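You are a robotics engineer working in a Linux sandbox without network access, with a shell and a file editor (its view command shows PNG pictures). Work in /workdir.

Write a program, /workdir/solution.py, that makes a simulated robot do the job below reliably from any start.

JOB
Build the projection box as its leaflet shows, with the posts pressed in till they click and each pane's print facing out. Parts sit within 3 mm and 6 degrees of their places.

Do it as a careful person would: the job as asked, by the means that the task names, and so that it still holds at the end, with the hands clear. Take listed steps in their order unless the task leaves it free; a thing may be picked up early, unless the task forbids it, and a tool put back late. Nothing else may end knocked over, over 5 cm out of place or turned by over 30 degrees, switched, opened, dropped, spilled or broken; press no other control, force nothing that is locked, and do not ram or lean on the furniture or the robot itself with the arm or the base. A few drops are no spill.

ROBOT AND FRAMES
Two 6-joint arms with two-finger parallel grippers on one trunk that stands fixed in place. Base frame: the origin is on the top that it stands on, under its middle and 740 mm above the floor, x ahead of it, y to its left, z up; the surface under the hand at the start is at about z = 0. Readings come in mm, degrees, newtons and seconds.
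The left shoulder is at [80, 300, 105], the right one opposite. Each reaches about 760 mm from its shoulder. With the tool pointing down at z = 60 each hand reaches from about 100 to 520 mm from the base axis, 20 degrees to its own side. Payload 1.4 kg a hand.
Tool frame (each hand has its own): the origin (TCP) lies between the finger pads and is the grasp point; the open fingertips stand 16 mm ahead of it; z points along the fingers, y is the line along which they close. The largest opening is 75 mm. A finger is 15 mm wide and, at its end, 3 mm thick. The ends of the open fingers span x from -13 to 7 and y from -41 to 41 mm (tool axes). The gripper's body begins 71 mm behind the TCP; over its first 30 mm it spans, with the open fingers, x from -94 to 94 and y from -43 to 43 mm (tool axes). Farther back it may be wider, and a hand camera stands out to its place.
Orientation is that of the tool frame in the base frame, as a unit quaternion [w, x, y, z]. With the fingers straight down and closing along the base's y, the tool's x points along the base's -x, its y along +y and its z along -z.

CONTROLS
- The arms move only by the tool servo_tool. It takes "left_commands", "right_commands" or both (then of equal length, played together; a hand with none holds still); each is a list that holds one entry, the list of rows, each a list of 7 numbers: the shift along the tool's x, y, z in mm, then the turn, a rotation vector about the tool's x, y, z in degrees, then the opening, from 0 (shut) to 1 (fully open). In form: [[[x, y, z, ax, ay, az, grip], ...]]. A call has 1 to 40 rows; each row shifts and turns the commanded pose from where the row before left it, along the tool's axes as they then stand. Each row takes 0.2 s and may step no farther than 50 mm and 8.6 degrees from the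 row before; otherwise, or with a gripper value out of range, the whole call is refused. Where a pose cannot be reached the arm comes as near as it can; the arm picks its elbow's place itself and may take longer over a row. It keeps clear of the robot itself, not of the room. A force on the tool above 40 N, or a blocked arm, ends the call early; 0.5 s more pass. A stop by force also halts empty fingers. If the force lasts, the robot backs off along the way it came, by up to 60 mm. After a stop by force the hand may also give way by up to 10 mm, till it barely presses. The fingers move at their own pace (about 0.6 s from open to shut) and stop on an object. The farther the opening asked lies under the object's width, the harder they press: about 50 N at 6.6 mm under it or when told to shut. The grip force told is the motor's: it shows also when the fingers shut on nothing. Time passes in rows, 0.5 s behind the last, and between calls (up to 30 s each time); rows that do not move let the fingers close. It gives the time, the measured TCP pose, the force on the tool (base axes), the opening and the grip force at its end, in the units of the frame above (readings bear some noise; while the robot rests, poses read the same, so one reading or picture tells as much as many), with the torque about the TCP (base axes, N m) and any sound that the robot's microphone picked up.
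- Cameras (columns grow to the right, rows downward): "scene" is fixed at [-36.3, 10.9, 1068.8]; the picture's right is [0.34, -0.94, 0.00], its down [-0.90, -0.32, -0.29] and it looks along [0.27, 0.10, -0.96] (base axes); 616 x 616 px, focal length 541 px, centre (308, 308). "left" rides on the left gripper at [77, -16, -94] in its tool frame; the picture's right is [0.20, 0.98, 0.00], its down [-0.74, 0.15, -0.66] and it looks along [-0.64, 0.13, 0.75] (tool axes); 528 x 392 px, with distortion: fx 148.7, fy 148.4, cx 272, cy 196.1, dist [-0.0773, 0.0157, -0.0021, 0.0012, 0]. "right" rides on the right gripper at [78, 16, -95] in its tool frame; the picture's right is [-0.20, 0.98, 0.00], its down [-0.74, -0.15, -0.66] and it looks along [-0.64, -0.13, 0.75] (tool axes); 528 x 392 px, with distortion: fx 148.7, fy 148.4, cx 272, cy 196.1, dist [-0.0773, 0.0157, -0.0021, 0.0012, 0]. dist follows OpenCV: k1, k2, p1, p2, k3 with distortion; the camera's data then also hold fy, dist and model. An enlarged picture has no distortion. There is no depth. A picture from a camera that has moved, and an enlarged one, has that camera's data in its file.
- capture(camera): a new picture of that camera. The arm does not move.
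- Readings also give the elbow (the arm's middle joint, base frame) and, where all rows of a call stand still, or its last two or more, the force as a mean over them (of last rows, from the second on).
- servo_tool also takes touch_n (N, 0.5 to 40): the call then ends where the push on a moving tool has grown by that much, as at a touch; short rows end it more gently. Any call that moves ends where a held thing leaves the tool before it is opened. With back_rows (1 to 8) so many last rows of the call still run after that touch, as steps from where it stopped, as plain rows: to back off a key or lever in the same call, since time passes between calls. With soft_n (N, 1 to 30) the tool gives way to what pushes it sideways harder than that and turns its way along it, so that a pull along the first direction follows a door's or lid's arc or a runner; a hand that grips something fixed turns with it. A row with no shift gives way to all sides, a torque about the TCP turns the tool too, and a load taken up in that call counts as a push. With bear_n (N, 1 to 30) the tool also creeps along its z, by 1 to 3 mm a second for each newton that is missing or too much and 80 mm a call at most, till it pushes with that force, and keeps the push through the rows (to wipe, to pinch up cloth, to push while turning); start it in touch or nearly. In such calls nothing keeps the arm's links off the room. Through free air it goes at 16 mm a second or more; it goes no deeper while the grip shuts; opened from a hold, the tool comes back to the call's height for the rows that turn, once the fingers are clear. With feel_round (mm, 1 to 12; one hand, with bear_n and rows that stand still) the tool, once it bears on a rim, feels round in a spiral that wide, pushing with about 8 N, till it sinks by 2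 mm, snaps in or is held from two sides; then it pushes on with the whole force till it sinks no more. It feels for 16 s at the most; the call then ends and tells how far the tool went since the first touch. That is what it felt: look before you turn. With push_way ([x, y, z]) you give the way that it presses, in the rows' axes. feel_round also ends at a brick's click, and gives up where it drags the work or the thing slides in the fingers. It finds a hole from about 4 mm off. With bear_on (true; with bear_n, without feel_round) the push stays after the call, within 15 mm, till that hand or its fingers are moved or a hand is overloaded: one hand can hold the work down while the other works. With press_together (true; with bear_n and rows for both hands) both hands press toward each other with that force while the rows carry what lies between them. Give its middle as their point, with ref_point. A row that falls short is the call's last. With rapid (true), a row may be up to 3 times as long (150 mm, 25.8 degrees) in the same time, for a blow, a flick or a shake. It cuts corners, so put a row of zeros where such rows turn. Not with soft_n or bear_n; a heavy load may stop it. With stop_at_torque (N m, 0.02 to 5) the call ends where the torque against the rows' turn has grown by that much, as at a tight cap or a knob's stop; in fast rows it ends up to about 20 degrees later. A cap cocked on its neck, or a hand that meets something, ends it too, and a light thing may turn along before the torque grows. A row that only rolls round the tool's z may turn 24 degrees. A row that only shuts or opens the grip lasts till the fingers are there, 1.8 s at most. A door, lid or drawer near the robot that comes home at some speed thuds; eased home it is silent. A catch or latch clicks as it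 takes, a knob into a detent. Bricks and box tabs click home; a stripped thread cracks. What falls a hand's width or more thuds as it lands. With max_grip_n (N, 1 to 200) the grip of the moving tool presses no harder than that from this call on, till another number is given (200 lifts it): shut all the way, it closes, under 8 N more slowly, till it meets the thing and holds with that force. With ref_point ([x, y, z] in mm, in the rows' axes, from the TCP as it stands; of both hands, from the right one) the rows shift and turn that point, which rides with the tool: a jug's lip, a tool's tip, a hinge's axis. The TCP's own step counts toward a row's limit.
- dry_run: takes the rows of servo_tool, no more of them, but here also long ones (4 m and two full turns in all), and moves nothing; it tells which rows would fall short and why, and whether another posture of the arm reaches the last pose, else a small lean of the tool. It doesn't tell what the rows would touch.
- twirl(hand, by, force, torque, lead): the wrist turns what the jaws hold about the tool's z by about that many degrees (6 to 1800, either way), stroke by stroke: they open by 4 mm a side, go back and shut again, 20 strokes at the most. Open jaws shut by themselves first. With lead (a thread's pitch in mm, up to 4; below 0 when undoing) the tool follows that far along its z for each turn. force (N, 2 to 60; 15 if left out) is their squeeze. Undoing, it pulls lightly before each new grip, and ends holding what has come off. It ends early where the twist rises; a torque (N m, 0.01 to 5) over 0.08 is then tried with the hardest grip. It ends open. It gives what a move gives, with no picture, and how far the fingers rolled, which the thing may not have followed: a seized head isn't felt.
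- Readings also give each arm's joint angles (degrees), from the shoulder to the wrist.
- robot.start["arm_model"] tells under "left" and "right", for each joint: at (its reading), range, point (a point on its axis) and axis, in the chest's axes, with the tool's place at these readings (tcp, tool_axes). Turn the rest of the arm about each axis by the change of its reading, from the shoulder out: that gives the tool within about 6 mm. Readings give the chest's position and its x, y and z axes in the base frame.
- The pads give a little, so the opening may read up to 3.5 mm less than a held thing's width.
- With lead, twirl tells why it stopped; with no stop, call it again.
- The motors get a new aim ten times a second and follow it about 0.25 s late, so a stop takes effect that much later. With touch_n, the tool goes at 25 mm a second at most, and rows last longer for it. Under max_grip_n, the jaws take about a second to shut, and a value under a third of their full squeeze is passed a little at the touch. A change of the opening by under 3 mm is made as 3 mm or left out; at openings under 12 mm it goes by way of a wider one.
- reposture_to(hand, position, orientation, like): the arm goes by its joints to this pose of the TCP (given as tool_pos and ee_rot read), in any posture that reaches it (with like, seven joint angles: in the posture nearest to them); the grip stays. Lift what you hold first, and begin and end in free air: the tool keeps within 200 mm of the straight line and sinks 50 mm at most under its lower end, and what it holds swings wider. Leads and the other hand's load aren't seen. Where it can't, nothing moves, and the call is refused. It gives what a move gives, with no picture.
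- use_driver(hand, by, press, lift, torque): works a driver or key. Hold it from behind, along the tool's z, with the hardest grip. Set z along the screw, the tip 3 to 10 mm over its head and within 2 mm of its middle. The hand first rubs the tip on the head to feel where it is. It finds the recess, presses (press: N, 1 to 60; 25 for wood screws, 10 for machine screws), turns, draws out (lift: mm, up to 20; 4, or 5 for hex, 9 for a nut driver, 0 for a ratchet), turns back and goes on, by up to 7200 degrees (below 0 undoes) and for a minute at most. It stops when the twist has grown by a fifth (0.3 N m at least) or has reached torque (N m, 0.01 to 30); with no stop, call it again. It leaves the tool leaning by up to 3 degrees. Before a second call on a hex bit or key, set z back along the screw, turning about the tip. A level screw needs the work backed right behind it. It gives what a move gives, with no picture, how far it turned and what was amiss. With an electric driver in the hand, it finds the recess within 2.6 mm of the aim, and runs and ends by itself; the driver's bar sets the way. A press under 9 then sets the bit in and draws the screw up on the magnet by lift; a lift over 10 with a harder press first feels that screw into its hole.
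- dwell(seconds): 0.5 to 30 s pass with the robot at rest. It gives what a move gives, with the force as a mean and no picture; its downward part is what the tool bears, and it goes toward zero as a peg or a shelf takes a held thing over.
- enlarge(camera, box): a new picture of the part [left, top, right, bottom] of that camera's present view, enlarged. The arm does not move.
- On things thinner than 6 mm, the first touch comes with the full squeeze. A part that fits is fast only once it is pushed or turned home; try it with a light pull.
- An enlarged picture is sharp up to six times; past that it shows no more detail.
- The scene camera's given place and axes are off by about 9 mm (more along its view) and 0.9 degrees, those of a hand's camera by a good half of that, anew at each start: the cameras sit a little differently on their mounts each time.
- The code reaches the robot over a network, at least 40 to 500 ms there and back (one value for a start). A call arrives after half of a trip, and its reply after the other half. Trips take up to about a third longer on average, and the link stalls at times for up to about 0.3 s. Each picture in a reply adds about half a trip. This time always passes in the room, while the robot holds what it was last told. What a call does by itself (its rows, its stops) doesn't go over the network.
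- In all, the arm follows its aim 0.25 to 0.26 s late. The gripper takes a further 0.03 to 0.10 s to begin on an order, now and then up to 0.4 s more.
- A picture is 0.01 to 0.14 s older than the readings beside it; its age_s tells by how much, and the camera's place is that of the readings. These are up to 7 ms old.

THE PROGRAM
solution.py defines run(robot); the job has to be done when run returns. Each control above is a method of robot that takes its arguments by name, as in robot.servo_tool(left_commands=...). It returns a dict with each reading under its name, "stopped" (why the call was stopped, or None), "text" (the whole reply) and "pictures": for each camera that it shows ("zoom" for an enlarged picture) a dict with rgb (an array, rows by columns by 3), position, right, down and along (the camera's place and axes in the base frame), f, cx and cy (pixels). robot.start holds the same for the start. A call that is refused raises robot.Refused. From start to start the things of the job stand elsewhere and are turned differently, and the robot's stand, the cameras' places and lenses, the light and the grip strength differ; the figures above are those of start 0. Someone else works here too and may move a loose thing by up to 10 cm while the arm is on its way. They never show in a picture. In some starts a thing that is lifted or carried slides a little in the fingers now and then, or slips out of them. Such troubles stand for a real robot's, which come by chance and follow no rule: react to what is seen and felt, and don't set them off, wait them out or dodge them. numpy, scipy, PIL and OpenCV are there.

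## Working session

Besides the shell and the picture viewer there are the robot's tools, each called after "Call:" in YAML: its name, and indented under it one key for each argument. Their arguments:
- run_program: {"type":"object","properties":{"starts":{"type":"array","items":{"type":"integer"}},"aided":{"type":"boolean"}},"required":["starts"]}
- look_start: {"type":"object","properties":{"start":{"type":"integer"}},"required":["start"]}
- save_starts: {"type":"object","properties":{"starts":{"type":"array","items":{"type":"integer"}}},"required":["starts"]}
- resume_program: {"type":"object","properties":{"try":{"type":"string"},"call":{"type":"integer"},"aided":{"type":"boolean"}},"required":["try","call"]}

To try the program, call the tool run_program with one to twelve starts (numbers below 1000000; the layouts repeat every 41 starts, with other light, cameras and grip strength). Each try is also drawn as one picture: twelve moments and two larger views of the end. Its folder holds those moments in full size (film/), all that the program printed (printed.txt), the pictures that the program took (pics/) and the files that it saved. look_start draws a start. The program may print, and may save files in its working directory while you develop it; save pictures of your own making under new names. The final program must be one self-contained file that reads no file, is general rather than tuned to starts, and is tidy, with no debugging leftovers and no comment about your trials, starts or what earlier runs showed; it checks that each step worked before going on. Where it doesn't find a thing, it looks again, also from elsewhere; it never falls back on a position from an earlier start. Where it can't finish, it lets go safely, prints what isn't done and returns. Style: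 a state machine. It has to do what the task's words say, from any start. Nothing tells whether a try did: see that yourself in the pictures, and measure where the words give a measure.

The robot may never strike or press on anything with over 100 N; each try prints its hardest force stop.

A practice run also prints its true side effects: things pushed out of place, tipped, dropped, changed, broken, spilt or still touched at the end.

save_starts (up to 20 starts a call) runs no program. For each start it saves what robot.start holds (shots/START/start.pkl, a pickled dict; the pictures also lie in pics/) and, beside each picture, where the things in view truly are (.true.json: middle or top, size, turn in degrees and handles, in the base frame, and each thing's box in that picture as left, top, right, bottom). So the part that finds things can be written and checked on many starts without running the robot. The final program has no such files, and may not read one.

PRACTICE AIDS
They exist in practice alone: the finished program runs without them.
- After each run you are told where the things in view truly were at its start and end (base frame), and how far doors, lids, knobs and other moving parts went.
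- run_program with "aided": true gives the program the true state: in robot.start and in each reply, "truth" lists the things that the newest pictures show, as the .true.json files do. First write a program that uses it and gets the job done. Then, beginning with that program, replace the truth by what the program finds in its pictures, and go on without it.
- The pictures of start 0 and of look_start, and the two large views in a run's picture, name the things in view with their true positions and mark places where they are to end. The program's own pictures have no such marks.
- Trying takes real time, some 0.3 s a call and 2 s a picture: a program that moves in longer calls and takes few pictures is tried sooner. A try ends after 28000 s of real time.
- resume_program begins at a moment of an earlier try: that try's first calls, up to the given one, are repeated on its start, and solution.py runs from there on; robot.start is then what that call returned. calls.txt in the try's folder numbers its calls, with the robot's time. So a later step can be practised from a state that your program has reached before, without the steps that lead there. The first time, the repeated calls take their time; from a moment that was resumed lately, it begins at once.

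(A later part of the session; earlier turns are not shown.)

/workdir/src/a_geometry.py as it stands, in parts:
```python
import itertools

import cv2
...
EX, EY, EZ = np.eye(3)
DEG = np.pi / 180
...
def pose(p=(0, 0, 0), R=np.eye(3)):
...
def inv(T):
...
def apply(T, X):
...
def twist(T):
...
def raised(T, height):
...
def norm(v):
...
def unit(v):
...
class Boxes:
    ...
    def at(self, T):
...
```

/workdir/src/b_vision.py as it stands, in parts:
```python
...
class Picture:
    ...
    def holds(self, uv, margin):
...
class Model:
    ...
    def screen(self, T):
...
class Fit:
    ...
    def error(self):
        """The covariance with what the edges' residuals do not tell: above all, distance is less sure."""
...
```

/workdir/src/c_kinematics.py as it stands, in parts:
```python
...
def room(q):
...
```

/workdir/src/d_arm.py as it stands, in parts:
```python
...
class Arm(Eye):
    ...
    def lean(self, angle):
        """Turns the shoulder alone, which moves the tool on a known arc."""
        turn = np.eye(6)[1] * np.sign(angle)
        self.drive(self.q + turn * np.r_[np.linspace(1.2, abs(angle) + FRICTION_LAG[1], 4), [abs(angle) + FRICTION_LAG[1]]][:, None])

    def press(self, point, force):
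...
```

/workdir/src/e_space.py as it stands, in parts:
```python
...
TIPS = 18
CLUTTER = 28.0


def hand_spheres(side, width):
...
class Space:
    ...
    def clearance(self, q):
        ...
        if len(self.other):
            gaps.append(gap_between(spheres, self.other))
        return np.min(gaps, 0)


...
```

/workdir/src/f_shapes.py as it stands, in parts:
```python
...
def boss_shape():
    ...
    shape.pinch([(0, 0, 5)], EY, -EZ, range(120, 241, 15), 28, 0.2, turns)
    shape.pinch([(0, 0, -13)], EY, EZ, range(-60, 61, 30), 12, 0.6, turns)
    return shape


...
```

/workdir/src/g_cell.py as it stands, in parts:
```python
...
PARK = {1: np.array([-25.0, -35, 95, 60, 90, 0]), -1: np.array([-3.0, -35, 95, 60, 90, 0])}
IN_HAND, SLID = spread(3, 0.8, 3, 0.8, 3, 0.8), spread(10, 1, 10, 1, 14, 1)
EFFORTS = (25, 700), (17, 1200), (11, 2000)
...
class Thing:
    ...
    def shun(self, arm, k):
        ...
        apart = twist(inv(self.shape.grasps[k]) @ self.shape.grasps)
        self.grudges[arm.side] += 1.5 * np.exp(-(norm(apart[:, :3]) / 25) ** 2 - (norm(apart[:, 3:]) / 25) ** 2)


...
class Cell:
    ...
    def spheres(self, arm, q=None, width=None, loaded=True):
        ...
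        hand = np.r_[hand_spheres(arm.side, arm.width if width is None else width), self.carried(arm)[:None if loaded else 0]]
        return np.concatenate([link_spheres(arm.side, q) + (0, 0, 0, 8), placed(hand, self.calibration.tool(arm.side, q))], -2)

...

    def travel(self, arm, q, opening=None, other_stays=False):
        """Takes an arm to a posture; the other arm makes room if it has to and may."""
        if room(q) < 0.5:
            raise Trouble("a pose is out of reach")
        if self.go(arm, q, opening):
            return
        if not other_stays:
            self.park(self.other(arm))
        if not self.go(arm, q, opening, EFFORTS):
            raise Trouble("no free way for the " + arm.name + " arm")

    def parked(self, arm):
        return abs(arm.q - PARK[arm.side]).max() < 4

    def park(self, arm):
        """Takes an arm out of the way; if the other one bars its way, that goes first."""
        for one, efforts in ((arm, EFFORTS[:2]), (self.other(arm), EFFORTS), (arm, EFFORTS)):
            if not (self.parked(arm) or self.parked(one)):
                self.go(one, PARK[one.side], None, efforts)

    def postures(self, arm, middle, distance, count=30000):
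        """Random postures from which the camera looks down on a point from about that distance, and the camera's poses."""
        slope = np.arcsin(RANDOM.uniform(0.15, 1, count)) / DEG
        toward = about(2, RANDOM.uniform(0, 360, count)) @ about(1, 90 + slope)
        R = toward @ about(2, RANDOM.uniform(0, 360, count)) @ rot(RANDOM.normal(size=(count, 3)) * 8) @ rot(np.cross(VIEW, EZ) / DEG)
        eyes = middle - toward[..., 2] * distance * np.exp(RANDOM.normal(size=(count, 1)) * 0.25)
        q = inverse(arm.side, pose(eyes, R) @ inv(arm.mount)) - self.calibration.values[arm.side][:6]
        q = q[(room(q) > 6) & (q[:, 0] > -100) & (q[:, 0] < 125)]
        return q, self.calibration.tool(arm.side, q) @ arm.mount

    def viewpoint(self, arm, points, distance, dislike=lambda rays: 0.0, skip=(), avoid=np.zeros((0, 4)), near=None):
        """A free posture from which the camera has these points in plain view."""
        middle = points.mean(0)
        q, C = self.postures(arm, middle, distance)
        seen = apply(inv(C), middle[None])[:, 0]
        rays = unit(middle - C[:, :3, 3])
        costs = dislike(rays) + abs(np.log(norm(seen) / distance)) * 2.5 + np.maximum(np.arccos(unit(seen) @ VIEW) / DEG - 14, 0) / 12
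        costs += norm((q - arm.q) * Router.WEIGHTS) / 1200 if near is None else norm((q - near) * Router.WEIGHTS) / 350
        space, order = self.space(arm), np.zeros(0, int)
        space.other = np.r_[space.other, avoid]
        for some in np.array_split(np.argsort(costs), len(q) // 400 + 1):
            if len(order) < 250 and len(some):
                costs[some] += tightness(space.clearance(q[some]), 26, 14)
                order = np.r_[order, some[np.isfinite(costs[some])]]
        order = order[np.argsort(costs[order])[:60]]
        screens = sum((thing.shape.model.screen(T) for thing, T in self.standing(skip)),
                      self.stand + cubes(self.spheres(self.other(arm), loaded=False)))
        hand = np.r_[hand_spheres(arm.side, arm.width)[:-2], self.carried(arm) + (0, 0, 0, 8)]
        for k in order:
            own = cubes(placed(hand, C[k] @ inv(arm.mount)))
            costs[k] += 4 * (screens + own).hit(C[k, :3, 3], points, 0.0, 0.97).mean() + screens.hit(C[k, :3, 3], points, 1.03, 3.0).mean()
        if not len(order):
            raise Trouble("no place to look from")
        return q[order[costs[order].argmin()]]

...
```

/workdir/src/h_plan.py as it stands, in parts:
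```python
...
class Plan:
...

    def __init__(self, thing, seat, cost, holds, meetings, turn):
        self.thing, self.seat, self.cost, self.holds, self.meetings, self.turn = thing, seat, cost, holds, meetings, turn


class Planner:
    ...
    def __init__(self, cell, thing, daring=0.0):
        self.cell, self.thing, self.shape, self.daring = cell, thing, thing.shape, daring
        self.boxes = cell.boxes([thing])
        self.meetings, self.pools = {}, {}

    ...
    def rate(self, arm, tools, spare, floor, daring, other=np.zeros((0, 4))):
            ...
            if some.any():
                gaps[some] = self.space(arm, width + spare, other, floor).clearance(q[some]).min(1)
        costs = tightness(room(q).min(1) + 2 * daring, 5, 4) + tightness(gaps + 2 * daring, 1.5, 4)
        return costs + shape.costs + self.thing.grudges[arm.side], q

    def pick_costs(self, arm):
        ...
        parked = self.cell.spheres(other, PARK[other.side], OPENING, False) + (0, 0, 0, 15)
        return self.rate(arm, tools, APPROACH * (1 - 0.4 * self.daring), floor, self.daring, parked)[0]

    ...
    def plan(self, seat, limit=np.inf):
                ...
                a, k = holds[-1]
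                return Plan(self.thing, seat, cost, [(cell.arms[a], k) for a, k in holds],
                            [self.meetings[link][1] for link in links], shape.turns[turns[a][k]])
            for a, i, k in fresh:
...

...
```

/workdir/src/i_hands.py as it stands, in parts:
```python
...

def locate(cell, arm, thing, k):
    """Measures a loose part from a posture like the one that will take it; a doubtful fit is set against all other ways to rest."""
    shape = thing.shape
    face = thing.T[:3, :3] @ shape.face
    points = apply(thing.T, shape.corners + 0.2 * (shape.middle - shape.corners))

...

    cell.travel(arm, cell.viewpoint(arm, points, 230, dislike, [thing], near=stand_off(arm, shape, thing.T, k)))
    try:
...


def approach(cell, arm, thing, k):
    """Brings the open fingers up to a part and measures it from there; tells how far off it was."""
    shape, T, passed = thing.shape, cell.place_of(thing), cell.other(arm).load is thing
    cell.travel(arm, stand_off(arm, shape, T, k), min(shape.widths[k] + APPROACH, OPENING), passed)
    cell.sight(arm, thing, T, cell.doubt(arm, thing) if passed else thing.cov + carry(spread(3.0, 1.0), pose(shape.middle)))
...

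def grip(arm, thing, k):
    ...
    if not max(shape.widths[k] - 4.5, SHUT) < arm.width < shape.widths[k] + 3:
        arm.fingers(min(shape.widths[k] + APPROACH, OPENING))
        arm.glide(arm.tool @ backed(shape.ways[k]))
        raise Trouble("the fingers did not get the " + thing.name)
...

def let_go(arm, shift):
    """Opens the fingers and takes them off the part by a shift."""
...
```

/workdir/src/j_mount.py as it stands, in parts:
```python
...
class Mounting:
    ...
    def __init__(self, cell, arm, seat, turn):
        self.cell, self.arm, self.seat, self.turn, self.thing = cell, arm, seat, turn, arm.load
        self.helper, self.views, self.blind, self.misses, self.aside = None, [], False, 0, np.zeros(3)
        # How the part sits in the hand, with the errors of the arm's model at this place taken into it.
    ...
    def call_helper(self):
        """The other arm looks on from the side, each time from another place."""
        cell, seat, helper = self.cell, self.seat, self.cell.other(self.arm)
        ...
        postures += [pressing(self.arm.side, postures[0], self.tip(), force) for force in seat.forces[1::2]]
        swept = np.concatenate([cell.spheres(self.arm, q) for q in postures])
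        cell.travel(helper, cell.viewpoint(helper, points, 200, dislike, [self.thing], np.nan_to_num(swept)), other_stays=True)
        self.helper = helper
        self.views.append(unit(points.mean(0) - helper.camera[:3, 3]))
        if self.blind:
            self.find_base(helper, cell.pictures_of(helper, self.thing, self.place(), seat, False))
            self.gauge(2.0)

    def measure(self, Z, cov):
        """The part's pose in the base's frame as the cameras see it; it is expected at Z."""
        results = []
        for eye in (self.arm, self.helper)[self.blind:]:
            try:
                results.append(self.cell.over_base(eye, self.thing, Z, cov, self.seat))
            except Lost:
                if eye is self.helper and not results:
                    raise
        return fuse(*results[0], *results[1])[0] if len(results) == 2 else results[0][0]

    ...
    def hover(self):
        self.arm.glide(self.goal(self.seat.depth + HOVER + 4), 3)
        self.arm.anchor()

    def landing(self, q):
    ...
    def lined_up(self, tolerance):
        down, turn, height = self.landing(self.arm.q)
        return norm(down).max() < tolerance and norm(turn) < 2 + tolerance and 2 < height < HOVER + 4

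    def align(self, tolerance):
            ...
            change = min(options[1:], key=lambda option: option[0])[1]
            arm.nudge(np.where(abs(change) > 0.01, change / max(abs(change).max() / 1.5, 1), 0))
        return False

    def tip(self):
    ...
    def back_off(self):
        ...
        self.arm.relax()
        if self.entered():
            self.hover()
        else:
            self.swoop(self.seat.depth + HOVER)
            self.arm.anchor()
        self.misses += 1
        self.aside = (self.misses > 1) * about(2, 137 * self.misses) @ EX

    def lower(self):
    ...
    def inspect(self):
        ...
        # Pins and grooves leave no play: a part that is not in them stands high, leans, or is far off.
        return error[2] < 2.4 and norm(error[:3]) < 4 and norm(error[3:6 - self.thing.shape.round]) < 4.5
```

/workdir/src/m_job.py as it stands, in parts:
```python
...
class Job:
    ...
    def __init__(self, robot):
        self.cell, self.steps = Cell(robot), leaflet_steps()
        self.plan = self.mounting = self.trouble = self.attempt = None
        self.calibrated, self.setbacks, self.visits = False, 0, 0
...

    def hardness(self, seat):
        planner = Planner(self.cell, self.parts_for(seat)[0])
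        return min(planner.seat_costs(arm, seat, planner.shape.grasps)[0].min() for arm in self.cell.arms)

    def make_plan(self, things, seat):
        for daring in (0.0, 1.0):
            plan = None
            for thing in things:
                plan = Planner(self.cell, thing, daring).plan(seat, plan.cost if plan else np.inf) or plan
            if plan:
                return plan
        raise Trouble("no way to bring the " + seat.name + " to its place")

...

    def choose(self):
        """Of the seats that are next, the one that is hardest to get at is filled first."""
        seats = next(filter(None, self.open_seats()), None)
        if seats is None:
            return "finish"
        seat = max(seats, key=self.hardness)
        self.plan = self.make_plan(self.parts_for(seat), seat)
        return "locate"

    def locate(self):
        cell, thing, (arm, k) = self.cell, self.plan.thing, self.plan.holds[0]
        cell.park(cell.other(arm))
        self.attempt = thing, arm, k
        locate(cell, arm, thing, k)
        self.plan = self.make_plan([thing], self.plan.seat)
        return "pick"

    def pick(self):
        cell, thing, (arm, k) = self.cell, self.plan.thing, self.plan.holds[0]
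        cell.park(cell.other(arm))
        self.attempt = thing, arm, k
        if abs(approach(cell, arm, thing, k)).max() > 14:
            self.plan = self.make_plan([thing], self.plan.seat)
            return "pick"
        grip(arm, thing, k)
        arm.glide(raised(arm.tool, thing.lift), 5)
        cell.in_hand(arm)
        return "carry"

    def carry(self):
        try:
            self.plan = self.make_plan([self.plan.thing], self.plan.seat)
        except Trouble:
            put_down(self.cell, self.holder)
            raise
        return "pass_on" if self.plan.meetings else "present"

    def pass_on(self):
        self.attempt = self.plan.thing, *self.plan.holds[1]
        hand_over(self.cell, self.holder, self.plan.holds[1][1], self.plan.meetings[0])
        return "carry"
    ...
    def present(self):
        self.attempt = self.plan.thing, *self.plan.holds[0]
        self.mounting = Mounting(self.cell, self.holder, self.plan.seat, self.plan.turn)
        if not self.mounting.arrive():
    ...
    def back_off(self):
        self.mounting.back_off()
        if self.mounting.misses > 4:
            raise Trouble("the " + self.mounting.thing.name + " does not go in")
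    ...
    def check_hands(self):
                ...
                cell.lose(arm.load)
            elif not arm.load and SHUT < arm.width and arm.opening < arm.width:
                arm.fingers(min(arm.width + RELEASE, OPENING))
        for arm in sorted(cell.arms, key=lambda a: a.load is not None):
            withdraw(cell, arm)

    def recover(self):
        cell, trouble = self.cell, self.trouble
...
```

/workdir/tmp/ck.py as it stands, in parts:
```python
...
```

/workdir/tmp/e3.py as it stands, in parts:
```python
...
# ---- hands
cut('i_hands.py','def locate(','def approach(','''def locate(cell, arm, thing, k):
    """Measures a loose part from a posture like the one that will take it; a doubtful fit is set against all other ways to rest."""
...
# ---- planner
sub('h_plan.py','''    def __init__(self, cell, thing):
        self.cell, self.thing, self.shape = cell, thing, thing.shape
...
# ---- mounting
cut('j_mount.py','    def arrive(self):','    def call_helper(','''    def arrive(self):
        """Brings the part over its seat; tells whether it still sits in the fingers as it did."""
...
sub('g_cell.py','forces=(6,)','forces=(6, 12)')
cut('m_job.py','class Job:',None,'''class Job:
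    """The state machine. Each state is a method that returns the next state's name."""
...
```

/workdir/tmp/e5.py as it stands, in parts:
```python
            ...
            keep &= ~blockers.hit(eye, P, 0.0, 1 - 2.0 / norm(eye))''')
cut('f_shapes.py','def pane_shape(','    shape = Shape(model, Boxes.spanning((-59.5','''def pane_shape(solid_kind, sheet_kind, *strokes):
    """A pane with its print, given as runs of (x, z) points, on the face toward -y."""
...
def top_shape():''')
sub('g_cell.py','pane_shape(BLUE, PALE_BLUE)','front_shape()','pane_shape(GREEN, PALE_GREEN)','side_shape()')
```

```bash
cd /workdir/tmp; cat > e1.py <<'E'
from ed import *
# ---- arm
sub('d_arm.py','''        turn = np.eye(6)[1] * np.sign(angle)
        self.drive(self.q + turn * np.r_[np.linspace(1.2, abs(angle) + FRICTION_LAG[1], 4), [abs(angle) + FRICTION_LAG[1]]][:, None])
''','''        way = abs(angle) + max(FRICTION_LAG[1], self.breakaway[int(angle > 0), 1] - 0.25)
        self.drive(self.q + np.eye(6)[1] * np.sign(angle) * np.r_[np.linspace(1.2, way, 4), way][:, None])
''')
# ---- space
sub('e_space.py','''            gaps.append(gap_between(spheres, self.other))
''','''            gaps.append(gap_between(np.concatenate([links[..., 3:, :] + THICKER, hand], -2), self.other))
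''','CLUTTER = 28.0\n','CLUTTER = 28.0\nTHICKER = np.array([0, 0, 0, 9.0])\n')
sub('g_cell.py','link_spheres(arm.side, q) + (0, 0, 0, 8), placed','link_spheres(arm.side, q) + THICKER, placed',
'IN_HAND, SLID =','NOOKS = np.array([(out, 0, up, 0, 0, 0) for up in (0, -50) for out in (0, -25, -50)], float)\nIN_HAND, SLID =',
'self.grudges[arm.side] += 1.5 *','self.grudges[arm.side] += 2.5 *')
cut('g_cell.py','    def travel(','    def postures(','''    def travel(self, arm, q, opening=None, other_stays=False):
        """Takes an arm to a posture; the other arm makes room if it has to and may."""
        if room(q) < 0.5:
            raise Trouble("a pose is out of reach")
        other, goal = self.other(arm), self.spheres(arm, q)
        if (other_stays or gap_between(goal, self.spheres(other)) > 25) and self.go(arm, q, opening):
            return
        if not other_stays:
            self.park(other, goal)
        if not self.go(arm, q, opening, EFFORTS):
            raise Trouble("no free way for the " + arm.name + " arm")

    def nook(self, arm, avoid=None):
        """The first of an arm's parking postures that keeps well clear of some spheres, or else the best one."""
        if avoid is None:
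            return PARK[arm.side]
        q = PARK[arm.side] + NOOKS
        gaps = np.minimum(gap_between(self.spheres(arm, q), avoid), 2.5 * self.space(arm, alone=True).clearance(q))
        return q[np.minimum(gaps, 70).argmax()]

    def park(self, arm, avoid=None):
        """Takes an arm out of the way; if the other one bars its way, that goes first."""
        other, goal = self.other(arm), self.nook(arm, avoid)
        if abs(arm.q - goal).max() > 4 and not self.go(arm, goal, None, EFFORTS[:2]):
            self.go(other, self.nook(other, self.spheres(arm, goal)), None, EFFORTS)
            self.go(arm, goal, None, EFFORTS)

''')
cut('g_cell.py','    def viewpoint(','        screens = sum((thing.shape.model.screen(T) for thing, T in self.standing(skip)),','''    def viewpoint(self, arm, points, distance, dislike=lambda rays: 0.0, skip=(), avoid=np.zeros((0, 4)), near=None):
        """A free posture from which the camera has these points in plain view; where room is short, one that is farther off."""
        middle, space, order = points.mean(0), self.space(arm), np.zeros(0, int)
        space.other = np.r_[space.other, avoid]
        for farther, margin in ((1.0, 26), (1.3, 22), (1.6, 16)):
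            q, C = self.postures(arm, middle, distance * farther)
            seen = apply(inv(C), middle[None])[:, 0]
            costs = dislike(unit(middle - C[:, :3, 3])) + abs(np.log(norm(seen) / distance)) * 2.5
            costs += np.maximum(np.arccos(unit(seen) @ VIEW) / DEG - 14, 0) / 12
            costs += norm((q - arm.q) * Router.WEIGHTS) / 1200 if near is None else norm((q - near) * Router.WEIGHTS) / 350
            order = np.zeros(0, int)
            for some in np.array_split(np.argsort(costs), len(q) // 400 + 1):
                if len(order) < 250 and len(some):
                    costs[some] += tightness(space.clearance(q[some]), margin, 14)
                    order = np.r_[order, some[np.isfinite(costs[some])]]
            if len(order) > 8:
                break
        if not len(order):
            raise Trouble("no place to look from")
        order = order[np.argsort(costs[order])[:60]]
''')
sub('g_cell.py','''        if not len(order):
            raise Trouble("no place to look from")
        return q[order[costs''','''        return q[order[costs''',
'middle, space, order = points.mean(0), self.space(arm), np.zeros(0, int)','middle, space = points.mean(0), self.space(arm)')
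# ---- shapes
sub('f_shapes.py','''    shape.pinch([(0, 0, -13)], EY, EZ, range(-60, 61, 30), 12, 0.6, turns)
''','''    shape.pinch([(0, 0, -13)], EY, EZ, range(-60, 61, 30), 12, 0.6, turns)
    shape.pinch([(0, 0, 2)], EZ, EX, range(0, 360, 30), 40, 1.5, depth=7.5)
''')
# ---- plan
sub('h_plan.py','''    def __init__(self, thing, seat, cost, holds, meetings, turn):
        self.thing, self.seat, self.cost, self.holds, self.meetings, self.turn = thing, seat, cost, holds, meetings, turn
''','''    def __init__(self, thing, seat, cost, holds, meetings, turn, spare):
        self.thing, self.seat, self.cost, self.holds, self.meetings, self.turn = thing, seat, cost, holds, meetings, turn
        self.spare = spare
''','''        self.boxes = cell.boxes([thing])
''','''        self.boxes, self.spare = cell.boxes([thing]), APPROACH / (1 + 0.7 * daring)
''','''                gaps[some] = self.space(arm, width + spare, other, floor).clearance(q[some]).min(1)
''','''                gaps[some] = np.minimum(*(self.space(arm, w, other, floor).clearance(q[some]).min(1) for w in (width, width + spare)))
''','APPROACH * (1 - 0.4 * self.daring), floor','self.spare, floor',
'shape.turns[turns[a][k]])','shape.turns[turns[a][k]], self.spare)')
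# ---- hands
sub('i_hands.py','''def locate(cell, arm, thing, k):
    """Measures a loose part from a posture like the one that will take it; a doubtful fit is set against all other ways to rest."""
''','''def locate(cell, arm, thing, near=None):
    """Measures a loose part with a hand's camera; a doubtful fit is set against all other ways to rest."""
''','near=stand_off(arm, shape, thing.T, k)))','near=near))',
'def approach(cell, arm, thing, k):','def approach(cell, arm, thing, k, spare=APPROACH):',
'min(shape.widths[k] + APPROACH, OPENING), passed)','min(shape.widths[k] + spare, OPENING), passed)',
'''    shape = thing.shape
    goal = thing.T @ shape.grasps[k]
''','''    shape, opening = thing.shape, arm.opening
    goal = thing.T @ shape.grasps[k]
''','''        arm.fingers(min(shape.widths[k] + APPROACH, OPENING))
        arm.glide(arm.tool @ backed''','''        arm.fingers(opening)
        arm.glide(arm.tool @ backed''',
'''def let_go(arm, shift):''','''def lift(cell, arm):
    """Lifts the part that has been gripped. If it slides toward the fingertips, it is set back; tells whether it is still held."""
    thing, taken, hold, width = arm.load, arm.tool, arm.hold, arm.width
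    arm.glide(raised(taken, thing.lift), 5)
    cell.in_hand(arm)
    slide = twist(arm.hold @ inv(hold)) * (1, 0, 1, 0, 1, 0)
    if norm(slide[:3]) < 7 and abs(slide[4]) < 15 and arm.width > width - 1.5:
        return True
    goal = taken @ inv(step(slide))
    for aside in (0, 1.5, -1.5):
        arm.glide(goal @ pose(aside * EY - 2 * goal[2, :3]), 3)
        if arm.tool[2, 3] < goal[2, 3] + 4:
            let_go(arm, -thing.shape.ways[arm.grasp] * arm.tool[:3, 2])
            return False
        arm.glide(raised(goal, thing.lift), 5)
    cell.in_hand(arm)
    return True


def let_go(arm, shift):''')
# ---- mount
sub('j_mount.py','''        cell.travel(helper, cell.viewpoint(helper, points, 200, dislike, [self.thing], np.nan_to_num(swept)), other_stays=True)
        self.helper = helper
        self.views.append(unit(points.mean(0) - helper.camera[:3, 3]))
        if self.blind:
            self.find_base(helper, cell.pictures_of(helper, self.thing, self.place(), seat, False))
            self.gauge(2.0)
''','''        for _ in range(2):
            try:
                view = cell.viewpoint(helper, points, 200, dislike, [self.thing], swept)
            except Trouble:
                break
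            self.views.append(unit(points.mean(0) - (cell.calibration.tool(helper.side, view) @ helper.mount)[:3, 3]))
            if cell.go(helper, view, None, EFFORTS):
                self.helper = helper
                break
        if self.helper is None and (self.blind or not cell.go(helper, cell.nook(helper, swept), None, EFFORTS)):
            raise Trouble("no place to look from")
        if self.blind:
            self.find_base(helper, cell.pictures_of(helper, self.thing, self.place(), seat, False))
            self.gauge(2.0)
''','swept = np.concatenate([cell.spheres(self.arm, q) for q in postures])','swept = np.nan_to_num(np.concatenate([cell.spheres(self.arm, q) for q in postures]))',
'"""The other arm looks on from the side, each time from another place."""','"""The other arm looks on from the side, each time from another place; if it finds none, it keeps out of the way."""',
'''        results = []
        for eye in (self.arm, self.helper)[self.blind:]:
            try:
                results.append(self.cell.over_base(eye, self.thing, Z, cov, self.seat))
            except Lost:
                if eye is self.helper and not results:
                    raise
''','''        results, eyes = [], [eye for eye in (self.arm, self.helper)[self.blind:] if eye]
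        for eye in eyes:
            try:
                results.append(self.cell.over_base(eye, self.thing, Z, cov, self.seat))
            except Lost:
                if eye is eyes[-1] and not results:
                    raise
''','''        self.arm.glide(self.goal(self.seat.depth + HOVER + 4), 3)
        self.arm.anchor()
''','''        """Goes to the place over the seat from which the shoulder alone brings the part down on it."""
        arm, depth = self.arm, self.seat.depth
        height = HOVER + (10 if self.heights.mean() > depth + HOVER + 10 else 4)
        q = arm.readings(self.goal(depth))
        q = q - np.eye(6)[1] * HOVER / sinking(arm.side, q, self.tip())[1]
        arm.glide(raised(self.cell.calibration.tool(arm.side, q), height - HOVER), 3)
        arm.anchor()
''','norm(turn) < 2 + tolerance and','norm(turn) < 1.6 + 1.5 * tolerance and',
'''change / max(abs(change).max() / 1.5, 1), 0))
        return False
''','''change / max(abs(change).max() / 1.5, 1), 0))
        return self.lined_up(tolerance + 0.4)
''','return error[2] < 2.4 and norm(error[:3]) < 4 and norm(error[3:6 - self.thing.shape.round]) < 4.5',
'return error[2] < 3.2 and norm(error[:2]) < 6 and norm(error[3:6 - self.thing.shape.round]) < 5',
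'''        if self.entered():
            self.hover()
        else:
            self.swoop(self.seat.depth + HOVER)
            self.arm.anchor()
        self.misses += 1
''','''        if self.entered():
            self.jams += 1
            self.hover()
        else:
            self.swoop(self.seat.depth + HOVER)
            self.arm.anchor()
        self.misses += 1
''','self.helper, self.views, self.blind, self.misses, self.aside = None, [], False, 0, np.zeros(3)',
'self.helper, self.views, self.blind = None, [], False\n        self.misses, self.jams, self.aside = 0, 0, np.zeros(3)')
# ---- job
sub('m_job.py','''    def hardness(self, seat):
        planner = Planner(self.cell, self.parts_for(seat)[0])
        return min(''','''    def hardness(self, seat, filled):
        """The cost of getting at a seat once some other seats are filled."""
        planner = Planner(self.cell, self.parts_for(seat)[0], 1.0)
        for other in set(filled) - {seat}:
            planner.boxes += self.parts_for(other)[0].shape.solid.at(self.cell.calibration.base() @ other.T)
        return min(''','for daring in (0.0, 1.0):','for daring in (0.0, 1.0, 2.0):')
cut('m_job.py','    def choose(self):','    def carry(self):','''    def choose(self):
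        """Of the seats that are next, those that are easy to get at with the others filled are left for later."""
        seats = next(filter(None, self.open_seats()), None)
        if seats is None:
            return "finish"
        while len(seats) > 1:
            seats.remove(min(seats, key=lambda seat: self.hardness(seat, seats)))
        self.seat = seats[0]
        try:
            self.plan = self.make_plan(self.parts_for(self.seat))
        except Trouble:
            return "survey"
        return "locate"

    def survey(self):
        """A part that seems hard to get at may have been misjudged from afar."""
        cell, things = self.cell, self.parts_for(self.seat)
        thing = things[self.setbacks % len(things)]
        arm = cell.arms[bool(thing.T[1, 3] < 0)]
        cell.park(cell.other(arm))
        locate(cell, arm, thing)
        self.plan = self.make_plan(things)
        return "locate"

    def locate(self):
        """Measures the part from a posture like the one that will take it."""
        cell, thing, (arm, k) = self.cell, self.plan.thing, self.plan.holds[0]
        cell.park(cell.other(arm))
        self.attempt = thing, arm, k
        locate(cell, arm, thing, stand_off(arm, thing.shape, thing.T, k))
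        self.plan = self.make_plan([thing])
        return "pick"

    def pick(self):
        cell, thing, (arm, k) = self.cell, self.plan.thing, self.plan.holds[0]
        cell.park(cell.other(arm))
        self.attempt = thing, arm, k
        if abs(approach(cell, arm, thing, k, self.plan.spare)).max() > 14:
            self.plan = self.make_plan([thing])
            return "pick"
        grip(arm, thing, k)
        return "carry" if lift(cell, arm) else "locate"

''')
sub('m_job.py','self.make_plan([self.plan.thing], self.plan.seat)','self.make_plan([self.plan.thing])',
'def make_plan(self, things, seat):','def make_plan(self, things):',
'.plan(seat, plan.cost if plan','.plan(self.seat, plan.cost if plan','"no way to bring the " + seat.name','"no way to bring the " + self.seat.name',
'self.plan = self.mounting = self.trouble','self.seat = self.plan = self.mounting = self.trouble',
'self.holder, self.plan.seat, self.plan.turn','self.holder, self.seat, self.plan.turn',
'if self.mounting.misses > 4:','if self.mounting.misses > 4 or self.mounting.jams > 1:',
'''            elif not arm.load and SHUT < arm.width and arm.opening < arm.width:
''','''            elif not arm.load and arm.opening == 0:
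''','''        for arm in sorted(cell.arms, key=lambda a: a.load is not None):
            withdraw(cell, arm)
''','''        for arm in sorted(cell.arms, key=lambda a: a.load is not None):
            with contextlib.suppress(Trouble):
                withdraw(cell, arm)
''')
sub('a_geometry.py','import itertools\n','import contextlib\nimport itertools\n')
sub('h_plan.py','''    def __init__(self, thing, seat, cost, holds, meetings, turn, spare):
        self.thing, self.seat, self.cost, self.holds, self.meetings, self.turn = thing, seat, cost, holds, meetings, turn
        self.spare = spare
''','''    def __init__(self, thing, cost, holds, meetings, turn, spare):
        self.thing, self.cost, self.holds, self.meetings, self.turn, self.spare = thing, cost, holds, meetings, turn, spare
''','Plan(self.thing, seat, cost,','Plan(self.thing, cost,')
E
python e1.py && grep -n "parked\|plan.seat" ../src/*.py; cat > t4.py <<'E'
from ck import *
for run,name in [a.split(':') for a in sys.argv[1:]]:
    job=ck(run,name); cell=job.cell
    shapes=dict(block=block_shape(),boss=boss_shape(),post=post_shape(),top=top_shape()); shapes['blue pane']=front_shape(); shapes['green pane']=side_shape()
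    for t in cell.things:
        if t.name in shapes: t.shape=shapes[t.name]; t.grudges={s:np.zeros(len(t.shape.grasps)) for s in (1,-1)}
    t0=time.time(); r=job.choose(); p=job.plan
    print(run,name,r,job.seat.name,(cell.calibration.base()@job.seat.T)[:3,3].round(),r=='locate' and ([(a.name[0],k) for a,k in p.holds],round(p.cost,1),round(p.spare)),'%.0fs'%(time.time()-t0))
E
ls ../runs/041_start12/ck | sort -n | grep choose | tr '\n' ' '; ls ../runs/041_start31/ck | sort -n | grep choose | tr '\n' ' ';  ls ../runs/041_start33/ck | sort -n | grep choose | tr '\n' ' '
```

```text
../src/h_plan.py:44:        parked = self.cell.spheres(other, PARK[other.side], OPENING, False) + (0, 0, 0, 15)
../src/h_plan.py:45:        return self.rate(arm, tools, self.spare, floor, self.daring, parked)[0]
82_choose.pkl 122_choose.pkl 124_choose.pkl 125_choose.pkl 126_choose.pkl 127_choose.pkl 93_choose.pkl 139_choose.pkl 189_choose.pkl 126_choose.pkl 167_choose.pkl 213_choose.pkl 
```

```bash
cd /workdir/tmp; python t4.py 41_9:215_choose 41_4:158_choose 41_12:122_choose 41_31:189_choose 41_33:213_choose 41_30:390_choose; python - <<'E'
from ck import *
print([(j['range']) for j in load(0)['arm_model']['left']['joints']] if 'joints' in load(0)['arm_model']['left'] else load(0)['arm_model']['left'])
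E
```

```text
41_9 215_choose locate post [ 219. -291.   18.] ([('r', 71), ('l', 154), ('r', 198), ('l', 74)], np.float64(12.5), 26) 9s
41_4 158_choose survey boss [212.  31.  40.] False 3s
41_12 122_choose locate boss [298.  84.  40.] ([('l', 348), ('r', 181), ('l', 52)], np.float64(10.2), 26) 3s
41_31 189_choose locate post [ 159. -184.   18.] ([('r', 71), ('l', 154), ('r', 198), ('l', 70)], np.float64(12.2), 26) 10s
41_33 213_choose locate post [ 224. -257.   18.] ([('r', 67), ('l', 154), ('r', 198), ('l', 70)], np.float64(12.4), 26) 7s
41_30 390_choose locate green pane [ 340. -170.   18.] ([('r', 12), ('l', 144), ('r', 49)], np.float64(7.1), 26) 1s
{'at': [0.53, 24.58, 0.0, 75.41, 80.94, 89.21, 0.7], 'range': [[-148.0, 173.0], [-88.0, 118.0], [0.0, 0.0], [2.0, 175.0], [-88.0, 88.0], [2.0, 178.0], [-118.0, 118.0]], 'point': [[60.0, 300.0, -40.9], [80.0, 299.8, 0.0], [80.0, 299.8, 0.0], [189.8, 298.8, 240.1], [441.5, 296.4, 256.7], [479.8, 296.1, 182.1], [439.7, 296.0, 147.4]], 'axis': [[0.0, 0.0, -1.0], [0.0093, 1.0, 0.0], [0.0, 0.0, 0.0], [0.0093, 1.0, 0.0], [0.0093, 1.0, 0.0], [0.9998, -0.0093, -0.0163], [0.0164, 0.0136, 0.9998]], 'slides': [False, False, False, False, False, False, False], 'tcp': [393.6, 294.1, 17.2], 'tool_axes': [[-0.9999, -0.0028, 0.0164], [-0.0031, 0.9999, -0.0136], [-0.0164, -0.0136, -0.9998]]}
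```

Call:
run_program:
  starts: [4,9,12,14,30,31,33,35,40]
  aided: true

```text
start 4: the program ran to its end; ended at 473 s after 184 calls; force stops 0; side effects: none; picture: runs/043_start4/film.png
truly, at the start (base frame, mm): projection base middle [203.0, 38.0, 15.0], turned 147.0 degrees; orange step block middle [181.0, 324.0, 35.0], turned -29.0 degrees; orange round boss middle [230.0, 161.0, 14.0], turned -93.0 degrees; blue pane middle [308.0, -259.0, 57.0], turned -89.0 degrees; green pane middle [393.0, -258.0, 57.0], turned -89.0 degrees; yellow pane middle [305.0, 495.0, 19.0], turned 114.0 degrees; grooved post middle [218.0, -181.0, 70.0], turned -89.0 degrees; grooved post middle [219.0, -241.0, 70.0], turned -89.0 degrees; grooved post middle [221.0, -301.0, 70.0], turned -89.0 degrees; grooved post middle [222.0, -361.0, 70.0], turned -89.0 degrees; parts board middle [335.0, -269.0, 14.0], turned -89.0 degrees; parts board middle [330.0, 375.0, 13.0], turned -85.0 degrees; projection box leaflet middle [624.0, 72.0, 133.0], turned -88.0 degrees
truly, at the end (base frame, mm): projection base middle [203.0, 38.0, 15.0], turned 147.0 degrees; orange step block middle [204.0, 38.0, 45.0], turned 147.0 degrees; orange round boss middle [230.0, 161.0, 14.0], turned -93.0 degrees; blue pane middle [308.0, -259.0, 57.0], turned -89.0 degrees; green pane middle [393.0, -258.0, 57.0], turned -89.0 degrees; yellow pane middle [305.0, 495.0, 19.0], turned 114.0 degrees; grooved post middle [218.0, -181.0, 70.0], turned -89.0 degrees; grooved post middle [219.0, -241.0, 70.0], turned -89.0 degrees; grooved post middle [221.0, -301.0, 70.0], turned -89.0 degrees; grooved post middle [222.0, -361.0, 70.0], turned -89.0 degrees; parts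 board middle [330.0, 375.0, 13.0], turned -85.0 degrees; parts board middle [335.0, -269.0, 14.0], turned -89.0 degrees; projection box leaflet middle [624.0, 72.0, 133.0], turned -88.0 degrees
168 Setback in the state 'survey': no way to bring the boss to its place
172 Setback in the state 'survey': no way to bring the boss to its place
176 Setback in the state 'survey': no way to bring the boss to its place
180 Setback in the state 'survey': no way to bring the boss to its place
184 Setback in the state 'survey': no way to bring the boss to its place

start 9: the program ran to its end; ended at 2110 s after 803 calls; force stops 0; side effects: none; picture: runs/043_start9/film.png
truly, at the start (base frame, mm): projection base middle [253.0, -210.0, 15.0], turned -159.0 degrees; orange step block middle [159.0, -9.0, 35.0], turned 115.0 degrees; orange round boss middle [137.0, 165.0, 20.0], turned -93.0 degrees; blue pane middle [238.0, -531.0, 57.0], turned -86.0 degrees; green pane middle [323.0, -525.0, 57.0], turned -86.0 degrees; yellow pane middle [375.0, 145.0, 27.0], turned 78.0 degrees; grooved post middle [144.0, -457.0, 70.0], turned -86.0 degrees; grooved post middle [148.0, -517.0, 70.0], turned -86.0 degrees; grooved post middle [152.0, -577.0, 70.0], turned -86.0 degrees; grooved post middle [157.0, -637.0, 70.0], turned -86.0 degrees; projection box leaflet middle [576.0, -190.0, 133.0], turned -90.0 degrees; parts board middle [306.0, 125.0, 13.0], turned -90.0 degrees; parts board middle [265.0, -539.0, 14.0], turned -86.0 degrees; red drape middle [517.0, 610.0, 21.0], its own corners [[533.0, 645.0, 1.0], [431.0, 710.0, 1.0], [521.0, 528.0, 2.0], [614.0, 539.0, 1.0]], 24% lying open
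truly, at the end (base frame, mm): projection base middle [253.0, -210.0, 15.0], turned -159.0 degrees; orange step block middle [253.0, -210.0, 45.0], turned -159.0 degrees; orange round boss middle [268.0, -204.0, 42.0], turned -106.0 degrees; blue pane middle [229.0, -149.0, 67.0], turned -159.0 degrees; green pane middle [192.0, -233.0, 67.0], turned -69.0 degrees; yellow pane middle [252.0, -210.0, 129.0], turned -159.0 degrees; grooved post middle [290.0, -126.0, 68.0], turned 21.0 degrees; grooved post middle [216.0, -294.0, 68.0], turned 21.0 degrees; grooved post middle [337.0, -247.0, 68.0], turned 21.0 degrees; grooved post middle [169.0, -172.0, 68.0], turned 21.0 degrees; projection box leaflet middle [576.0, -190.0, 133.0], turned -90.0 degrees; parts board middle [265.0, -539.0, 14.0], turned -86.0 degrees; parts board middle [306.0, 125.0, 13.0], turned -90.0 degrees; red drape middle [517.0, 610.0, 21.0], its own corners [[533.0, 645.0, 1.0], [431.0, 710.0, 1.0], [521.0, 528.0, 2.0], [614.0, 539.0, 1.0]], 24% lying open
799 The projection box is built.

start 12: the program ran to its end; ended at 1808 s after 710 calls; force stops 0; side effects: none; picture: runs/043_start12/film.png
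truly, at the start (base frame, mm): projection base middle [294.0, 92.0, 15.0], turned 163.0 degrees; orange step block middle [282.0, 492.0, 35.0], turned -165.0 degrees; orange round boss middle [122.0, 461.0, 14.0], turned 133.0 degrees; blue pane middle [298.0, -264.0, 57.0], turned -90.0 degrees; green pane middle [383.0, -263.0, 57.0], turned -90.0 degrees; yellow pane middle [426.0, 419.0, 27.0], turned -179.0 degrees; grooved post middle [209.0, -184.0, 70.0], turned -90.0 degrees; grooved post middle [209.0, -244.0, 70.0], turned -90.0 degrees; grooved post middle [209.0, -304.0, 70.0], turned -90.0 degrees; grooved post middle [209.0, -364.0, 70.0], turned -90.0 degrees; parts board middle [324.0, -274.0, 14.0], turned -90.0 degrees; parts board middle [356.0, 375.0, 13.0], turned -90.0 degrees; projection box leaflet middle [626.0, 60.0, 133.0], turned -90.0 degrees
truly, at the end (base frame, mm): projection base middle [294.0, 92.0, 15.0], turned 163.0 degrees; orange step block middle [294.0, 93.0, 45.0], turned 164.0 degrees; orange round boss middle [309.0, 88.0, 42.0], turned -177.0 degrees; blue pane middle [313.0, 154.0, 67.0], turned 163.0 degrees; green pane middle [231.0, 112.0, 67.0], turned -108.0 degrees; yellow pane middle [294.0, 92.0, 129.0], turned 163.0 degrees; grooved post middle [336.0, 11.0, 68.0], turned -17.0 degrees; grooved post middle [212.0, 50.0, 68.0], turned -108.0 degrees; grooved post middle [251.0, 174.0, 68.0], turned 72.0 degrees; grooved post middle [375.0, 135.0, 68.0], turned -18.0 degrees; parts board middle [324.0, -271.0, 14.0], turned -90.0 degrees; parts board middle [356.0, 375.0, 13.0], turned -90.0 degrees
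706 The projection box is built.

start 14: the program ran to its end; ended at 1725 s after 665 calls; force stops 0; side effects: none; picture: runs/043_start14/film.png
truly, at the start (base frame, mm): projection base middle [260.0, 194.0, 15.0], turned 86.0 degrees; orange step block middle [181.0, 580.0, 35.0], turned 48.0 degrees; orange round boss middle [336.0, 317.0, 20.0], turned -172.0 degrees; blue pane middle [285.0, -125.0, 57.0], turned -96.0 degrees; green pane middle [369.0, -133.0, 57.0], turned -96.0 degrees; yellow pane middle [387.0, 601.0, 21.0], turned -149.0 degrees; grooved post middle [205.0, -36.0, 70.0], turned -96.0 degrees; grooved post middle [199.0, -96.0, 70.0], turned -96.0 degrees; grooved post middle [193.0, -156.0, 70.0], turned -96.0 degrees; grooved post middle [187.0, -215.0, 70.0], turned -96.0 degrees; parts board middle [310.0, -137.0, 14.0], turned -96.0 degrees; parts board middle [340.0, 500.0, 13.0], turned -88.0 degrees; projection box leaflet middle [614.0, 81.0, 133.0], turned -89.0 degrees
truly, at the end (base frame, mm): projection base middle [259.0, 193.0, 15.0], turned 86.0 degrees; orange step block middle [260.0, 194.0, 45.0], turned 87.0 degrees; orange round boss middle [259.0, 178.0, 42.0], turned 119.0 degrees; blue pane middle [324.0, 189.0, 67.0], turned 86.0 degrees; green pane middle [264.0, 258.0, 67.0], turned 176.0 degrees; yellow pane middle [259.0, 194.0, 129.0], turned 86.0 degrees; grooved post middle [190.0, 133.0, 68.0], turned -94.0 degrees; grooved post middle [320.0, 124.0, 68.0], turned -4.0 degrees; grooved post middle [199.0, 263.0, 68.0], turned -94.0 degrees; grooved post middle [329.0, 254.0, 68.0], turned -94.0 degrees; parts board middle [340.0, 500.0, 13.0], turned -88.0 degrees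; parts board middle [310.0, -137.0, 14.0], turned -96.0 degrees
661 The projection box is built.

start 30: the program ran to its end; ended at 1592 s after 626 calls; force stops 0; side effects: none; picture: runs/043_start30/film.png
truly, at the start (base frame, mm): projection base middle [336.0, -230.0, 15.0], turned 78.0 degrees; orange step block middle [142.0, 82.0, 35.0], turned -172.0 degrees; orange round boss middle [392.0, 0.0, 28.0], turned 38.0 degrees; blue pane middle [240.0, -539.0, 57.0], turned -92.0 degrees; green pane middle [325.0, -542.0, 57.0], turned -92.0 degrees; yellow pane middle [385.0, 192.0, 24.0], turned -30.0 degrees; grooved post middle [155.0, -456.0, 70.0], turned -92.0 degrees; grooved post middle [153.0, -516.0, 70.0], turned -92.0 degrees; grooved post middle [150.0, -575.0, 70.0], turned -92.0 degrees; grooved post middle [148.0, -635.0, 70.0], turned -92.0 degrees; projection box leaflet middle [576.0, -190.0, 133.0], turned -90.0 degrees; parts board middle [306.0, 125.0, 13.0], turned -90.0 degrees; parts board middle [266.0, -550.0, 14.0], turned -92.0 degrees; red drape middle [517.0, 610.0, 21.0], its own corners [[533.0, 645.0, 1.0], [431.0, 710.0, 1.0], [521.0, 528.0, 2.0], [614.0, 539.0, 1.0]], 24% lying open
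truly, at the end (base frame, mm): projection base middle [336.0, -230.0, 15.0], turned 78.0 degrees; orange step block middle [335.0, -230.0, 45.0], turned 77.0 degrees; orange round boss middle [331.0, -245.0, 42.0], turned -3.0 degrees; blue pane middle [399.0, -243.0, 67.0], turned 78.0 degrees; green pane middle [349.0, -166.0, 67.0], turned 168.0 degrees; yellow pane middle [336.0, -230.0, 129.0], turned 78.0 degrees; grooved post middle [386.0, -307.0, 68.0], turned -12.0 degrees; grooved post middle [413.0, -180.0, 68.0], turned -11.0 degrees; grooved post middle [259.0, -280.0, 68.0], turned 78.0 degrees; grooved post middle [286.0, -153.0, 68.0], turned -12.0 degrees; projection box leaflet middle [576.0, -190.0, 133.0], turned -90.0 degrees; parts board middle [266.0, -550.0, 14.0], turned -92.0 degrees; parts board middle [306.0, 125.0, 13.0], turned -90.0 degrees
104 Setback in the state 'present': stopped in row 10 (right hand): the held thing left the tool; the commanded pose is now the measured one
622 The projection box is built.

start 31: the program ran to its end; ended at 2120 s after 759 calls; force stops 0; side effects: none; picture: runs/043_start31/film.png
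truly, at the start (base frame, mm): projection base middle [242.0, -144.0, 15.0], turned 161.0 degrees; orange step block middle [295.0, 91.0, 35.0], turned 44.0 degrees; orange round boss middle [195.0, 93.0, 28.0], turned 121.0 degrees; blue pane middle [293.0, -459.0, 57.0], turned -77.0 degrees; green pane middle [376.0, -440.0, 57.0], turned -77.0 degrees; yellow pane middle [447.0, 214.0, 26.0], turned 166.0 degrees; grooved post middle [189.0, -400.0, 70.0], turned -77.0 degrees; grooved post middle [202.0, -458.0, 70.0], turned -77.0 degrees; grooved post middle [215.0, -517.0, 70.0], turned -77.0 degrees; grooved post middle [228.0, -575.0, 70.0], turned -77.0 degrees; parts board middle [341.0, 193.0, 13.0], turned -84.0 degrees; parts board middle [321.0, -463.0, 14.0], turned -77.0 degrees; red drape middle [567.0, 660.0, 21.0], its own corners [[583.0, 695.0, 1.0], [481.0, 760.0, 1.0], [571.0, 578.0, 2.0], [664.0, 589.0, 1.0]], 24% lying open
truly, at the end (base frame, mm): projection base middle [242.0, -144.0, 15.0], turned 161.0 degrees; orange step block middle [241.0, -145.0, 45.0], turned 159.0 degrees; orange round boss middle [257.0, -151.0, 42.0], turned -83.0 degrees; blue pane middle [263.0, -83.0, 67.0], turned 161.0 degrees; green pane middle [180.0, -123.0, 67.0], turned -109.0 degrees; yellow pane middle [242.0, -145.0, 129.0], turned 161.0 degrees; grooved post middle [325.0, -104.0, 68.0], turned 70.0 degrees; grooved post middle [159.0, -184.0, 68.0], turned -19.0 degrees; grooved post middle [202.0, -61.0, 68.0], turned 71.0 degrees; grooved post middle [281.0, -227.0, 68.0], turned -19.0 degrees; parts board middle [321.0, -463.0, 14.0], turned -78.0 degrees; parts board middle [341.0, 193.0, 13.0], turned -84.0 degrees
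205 Setback in the state 'pass_on': stopped in row 31 (right hand): the held thing left the tool; the commanded pose is now the measured one
755 The projection box is built.

start 33: the program ran to its end; ended at 1671 s after 655 calls; force stops 0; side effects: none; picture: runs/043_start33/film.png
truly, at the start (base frame, mm): projection base middle [277.0, -179.0, 15.0], turned 107.0 degrees; orange step block middle [208.0, 69.0, 35.0], turned -180.0 degrees; orange round boss middle [226.0, 300.0, 28.0], turned 103.0 degrees; blue pane middle [296.0, -489.0, 57.0], turned -89.0 degrees; green pane middle [381.0, -488.0, 57.0], turned -89.0 degrees; yellow pane middle [492.0, 213.0, 22.0], turned -167.0 degrees; grooved post middle [207.0, -410.0, 70.0], turned -89.0 degrees; grooved post middle [208.0, -470.0, 70.0], turned -89.0 degrees; grooved post middle [208.0, -530.0, 70.0], turned -89.0 degrees; grooved post middle [209.0, -590.0, 70.0], turned -89.0 degrees; parts board middle [356.0, 175.0, 13.0], turned -90.0 degrees; parts board middle [323.0, -499.0, 14.0], turned -89.0 degrees; red drape middle [567.0, 660.0, 21.0], its own corners [[583.0, 695.0, 1.0], [481.0, 760.0, 1.0], [571.0, 578.0, 2.0], [664.0, 589.0, 1.0]], 24% lying open
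truly, at the end (base frame, mm): projection base middle [277.0, -179.0, 15.0], turned 107.0 degrees; orange step block middle [277.0, -179.0, 45.0], turned 107.0 degrees; orange round boss middle [282.0, -195.0, 42.0], turned 100.0 degrees; blue pane middle [339.0, -160.0, 67.0], turned 107.0 degrees; green pane middle [258.0, -117.0, 67.0], turned -163.0 degrees; yellow pane middle [277.0, -179.0, 129.0], turned 107.0 degrees; grooved post middle [358.0, -223.0, 68.0], turned -73.0 degrees; grooved post middle [320.0, -98.0, 68.0], turned 17.0 degrees; grooved post middle [196.0, -136.0, 68.0], turned 18.0 degrees; grooved post middle [233.0, -260.0, 68.0], turned 17.0 degrees; parts board middle [323.0, -499.0, 14.0], turned -89.0 degrees; parts board middle [356.0, 175.0, 13.0], turned -90.0 degrees; projection box leaflet middle [626.0, -140.0, 133.0], turned -90.0 degrees
651 The projection box is built.

start 35: the program ran to its end; ended at 1414 s after 580 calls; force stops 0; side effects: none; picture: runs/043_start35/film.png
truly, at the start (base frame, mm): projection base middle [373.0, -148.0, 15.0], turned -112.0 degrees; orange step block middle [253.0, 47.0, 34.0], turned -82.0 degrees; orange round boss middle [255.0, 258.0, 28.0], turned -127.0 degrees; blue pane middle [281.0, -484.0, 57.0], turned -91.0 degrees; green pane middle [366.0, -486.0, 57.0], turned -91.0 degrees; yellow pane middle [389.0, 123.0, 24.0], turned 1.0 degrees; grooved post middle [194.0, -402.0, 70.0], turned -91.0 degrees; grooved post middle [193.0, -462.0, 70.0], turned -91.0 degrees; grooved post middle [191.0, -522.0, 70.0], turned -91.0 degrees; grooved post middle [190.0, -582.0, 70.0], turned -91.0 degrees; parts board middle [334.0, 199.0, 13.0], turned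 -81.0 degrees; parts board middle [307.0, -495.0, 14.0], turned -91.0 degrees; red drape middle [567.0, 660.0, 21.0], its own corners [[583.0, 695.0, 1.0], [481.0, 760.0, 1.0], [571.0, 578.0, 2.0], [664.0, 589.0, 1.0]], 24% lying open
truly, at the end (base frame, mm): projection base middle [373.0, -148.0, 15.0], turned -112.0 degrees; orange step block middle [373.0, -148.0, 45.0], turned -112.0 degrees; orange round boss middle [379.0, -133.0, 42.0], turned 94.0 degrees; blue pane middle [313.0, -123.0, 67.0], turned -112.0 degrees; green pane middle [349.0, -209.0, 67.0], turned -22.0 degrees; yellow pane middle [373.0, -149.0, 129.0], turned -112.0 degrees; grooved post middle [338.0, -64.0, 68.0], turned -22.0 degrees; grooved post middle [458.0, -113.0, 68.0], turned 68.0 degrees; grooved post middle [408.0, -233.0, 68.0], turned -22.0 degrees; grooved post middle [288.0, -184.0, 68.0], turned 68.0 degrees; parts board middle [307.0, -495.0, 14.0], turned -91.0 degrees; parts board middle [334.0, 199.0, 13.0], turned -81.0 degrees
576 The projection box is built.

start 40: the program ran to its end; ended at 1871 s after 689 calls; force stops 0; side effects: none; picture: runs/043_start40/film.png
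truly, at the start (base frame, mm): projection base middle [322.0, -199.0, 15.0], turned 157.0 degrees; orange step block middle [148.0, 36.0, 35.0], turned -161.0 degrees; orange round boss middle [415.0, 13.0, 28.0], turned 88.0 degrees; blue pane middle [252.0, -522.0, 57.0], turned -98.0 degrees; green pane middle [337.0, -534.0, 57.0], turned -98.0 degrees; yellow pane middle [315.0, 226.0, 20.0], turned -111.0 degrees; grooved post middle [176.0, -431.0, 70.0], turned -98.0 degrees; grooved post middle [167.0, -490.0, 70.0], turned -98.0 degrees; grooved post middle [159.0, -549.0, 70.0], turned -98.0 degrees; grooved post middle [151.0, -609.0, 70.0], turned -98.0 degrees; projection box leaflet middle [567.0, -218.0, 133.0], turned -90.0 degrees; parts board middle [286.0, 114.0, 13.0], turned -90.0 degrees; parts board middle [277.0, -536.0, 14.0], turned -98.0 degrees; red drape middle [517.0, 610.0, 21.0], its own corners [[533.0, 645.0, 1.0], [431.0, 710.0, 1.0], [521.0, 528.0, 2.0], [614.0, 539.0, 1.0]], 24% lying open
truly, at the end (base frame, mm): projection base middle [322.0, -199.0, 15.0], turned 157.0 degrees; orange step block middle [322.0, -199.0, 45.0], turned 157.0 degrees; orange round boss middle [336.0, -206.0, 42.0], turned 20.0 degrees; blue pane middle [347.0, -140.0, 67.0], turned 157.0 degrees; green pane middle [262.0, -174.0, 67.0], turned -113.0 degrees; yellow pane middle [322.0, -200.0, 129.0], turned 157.0 degrees; grooved post middle [237.0, -234.0, 68.0], turned -114.0 degrees; grooved post middle [357.0, -284.0, 68.0], turned -23.0 degrees; grooved post middle [407.0, -165.0, 68.0], turned 67.0 degrees; grooved post middle [288.0, -114.0, 68.0], turned 67.0 degrees; projection box leaflet middle [567.0, -218.0, 133.0], turned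 -90.0 degrees; parts board middle [281.0, -548.0, 14.0], turned -96.0 degrees; parts board middle [285.0, 114.0, 13.0], turned -90.0 degrees
99 Setback in the state 'pick': no free way for the left arm
407 Setback in the state 'locate': the post is not where it was
685 The projection box is built.
```

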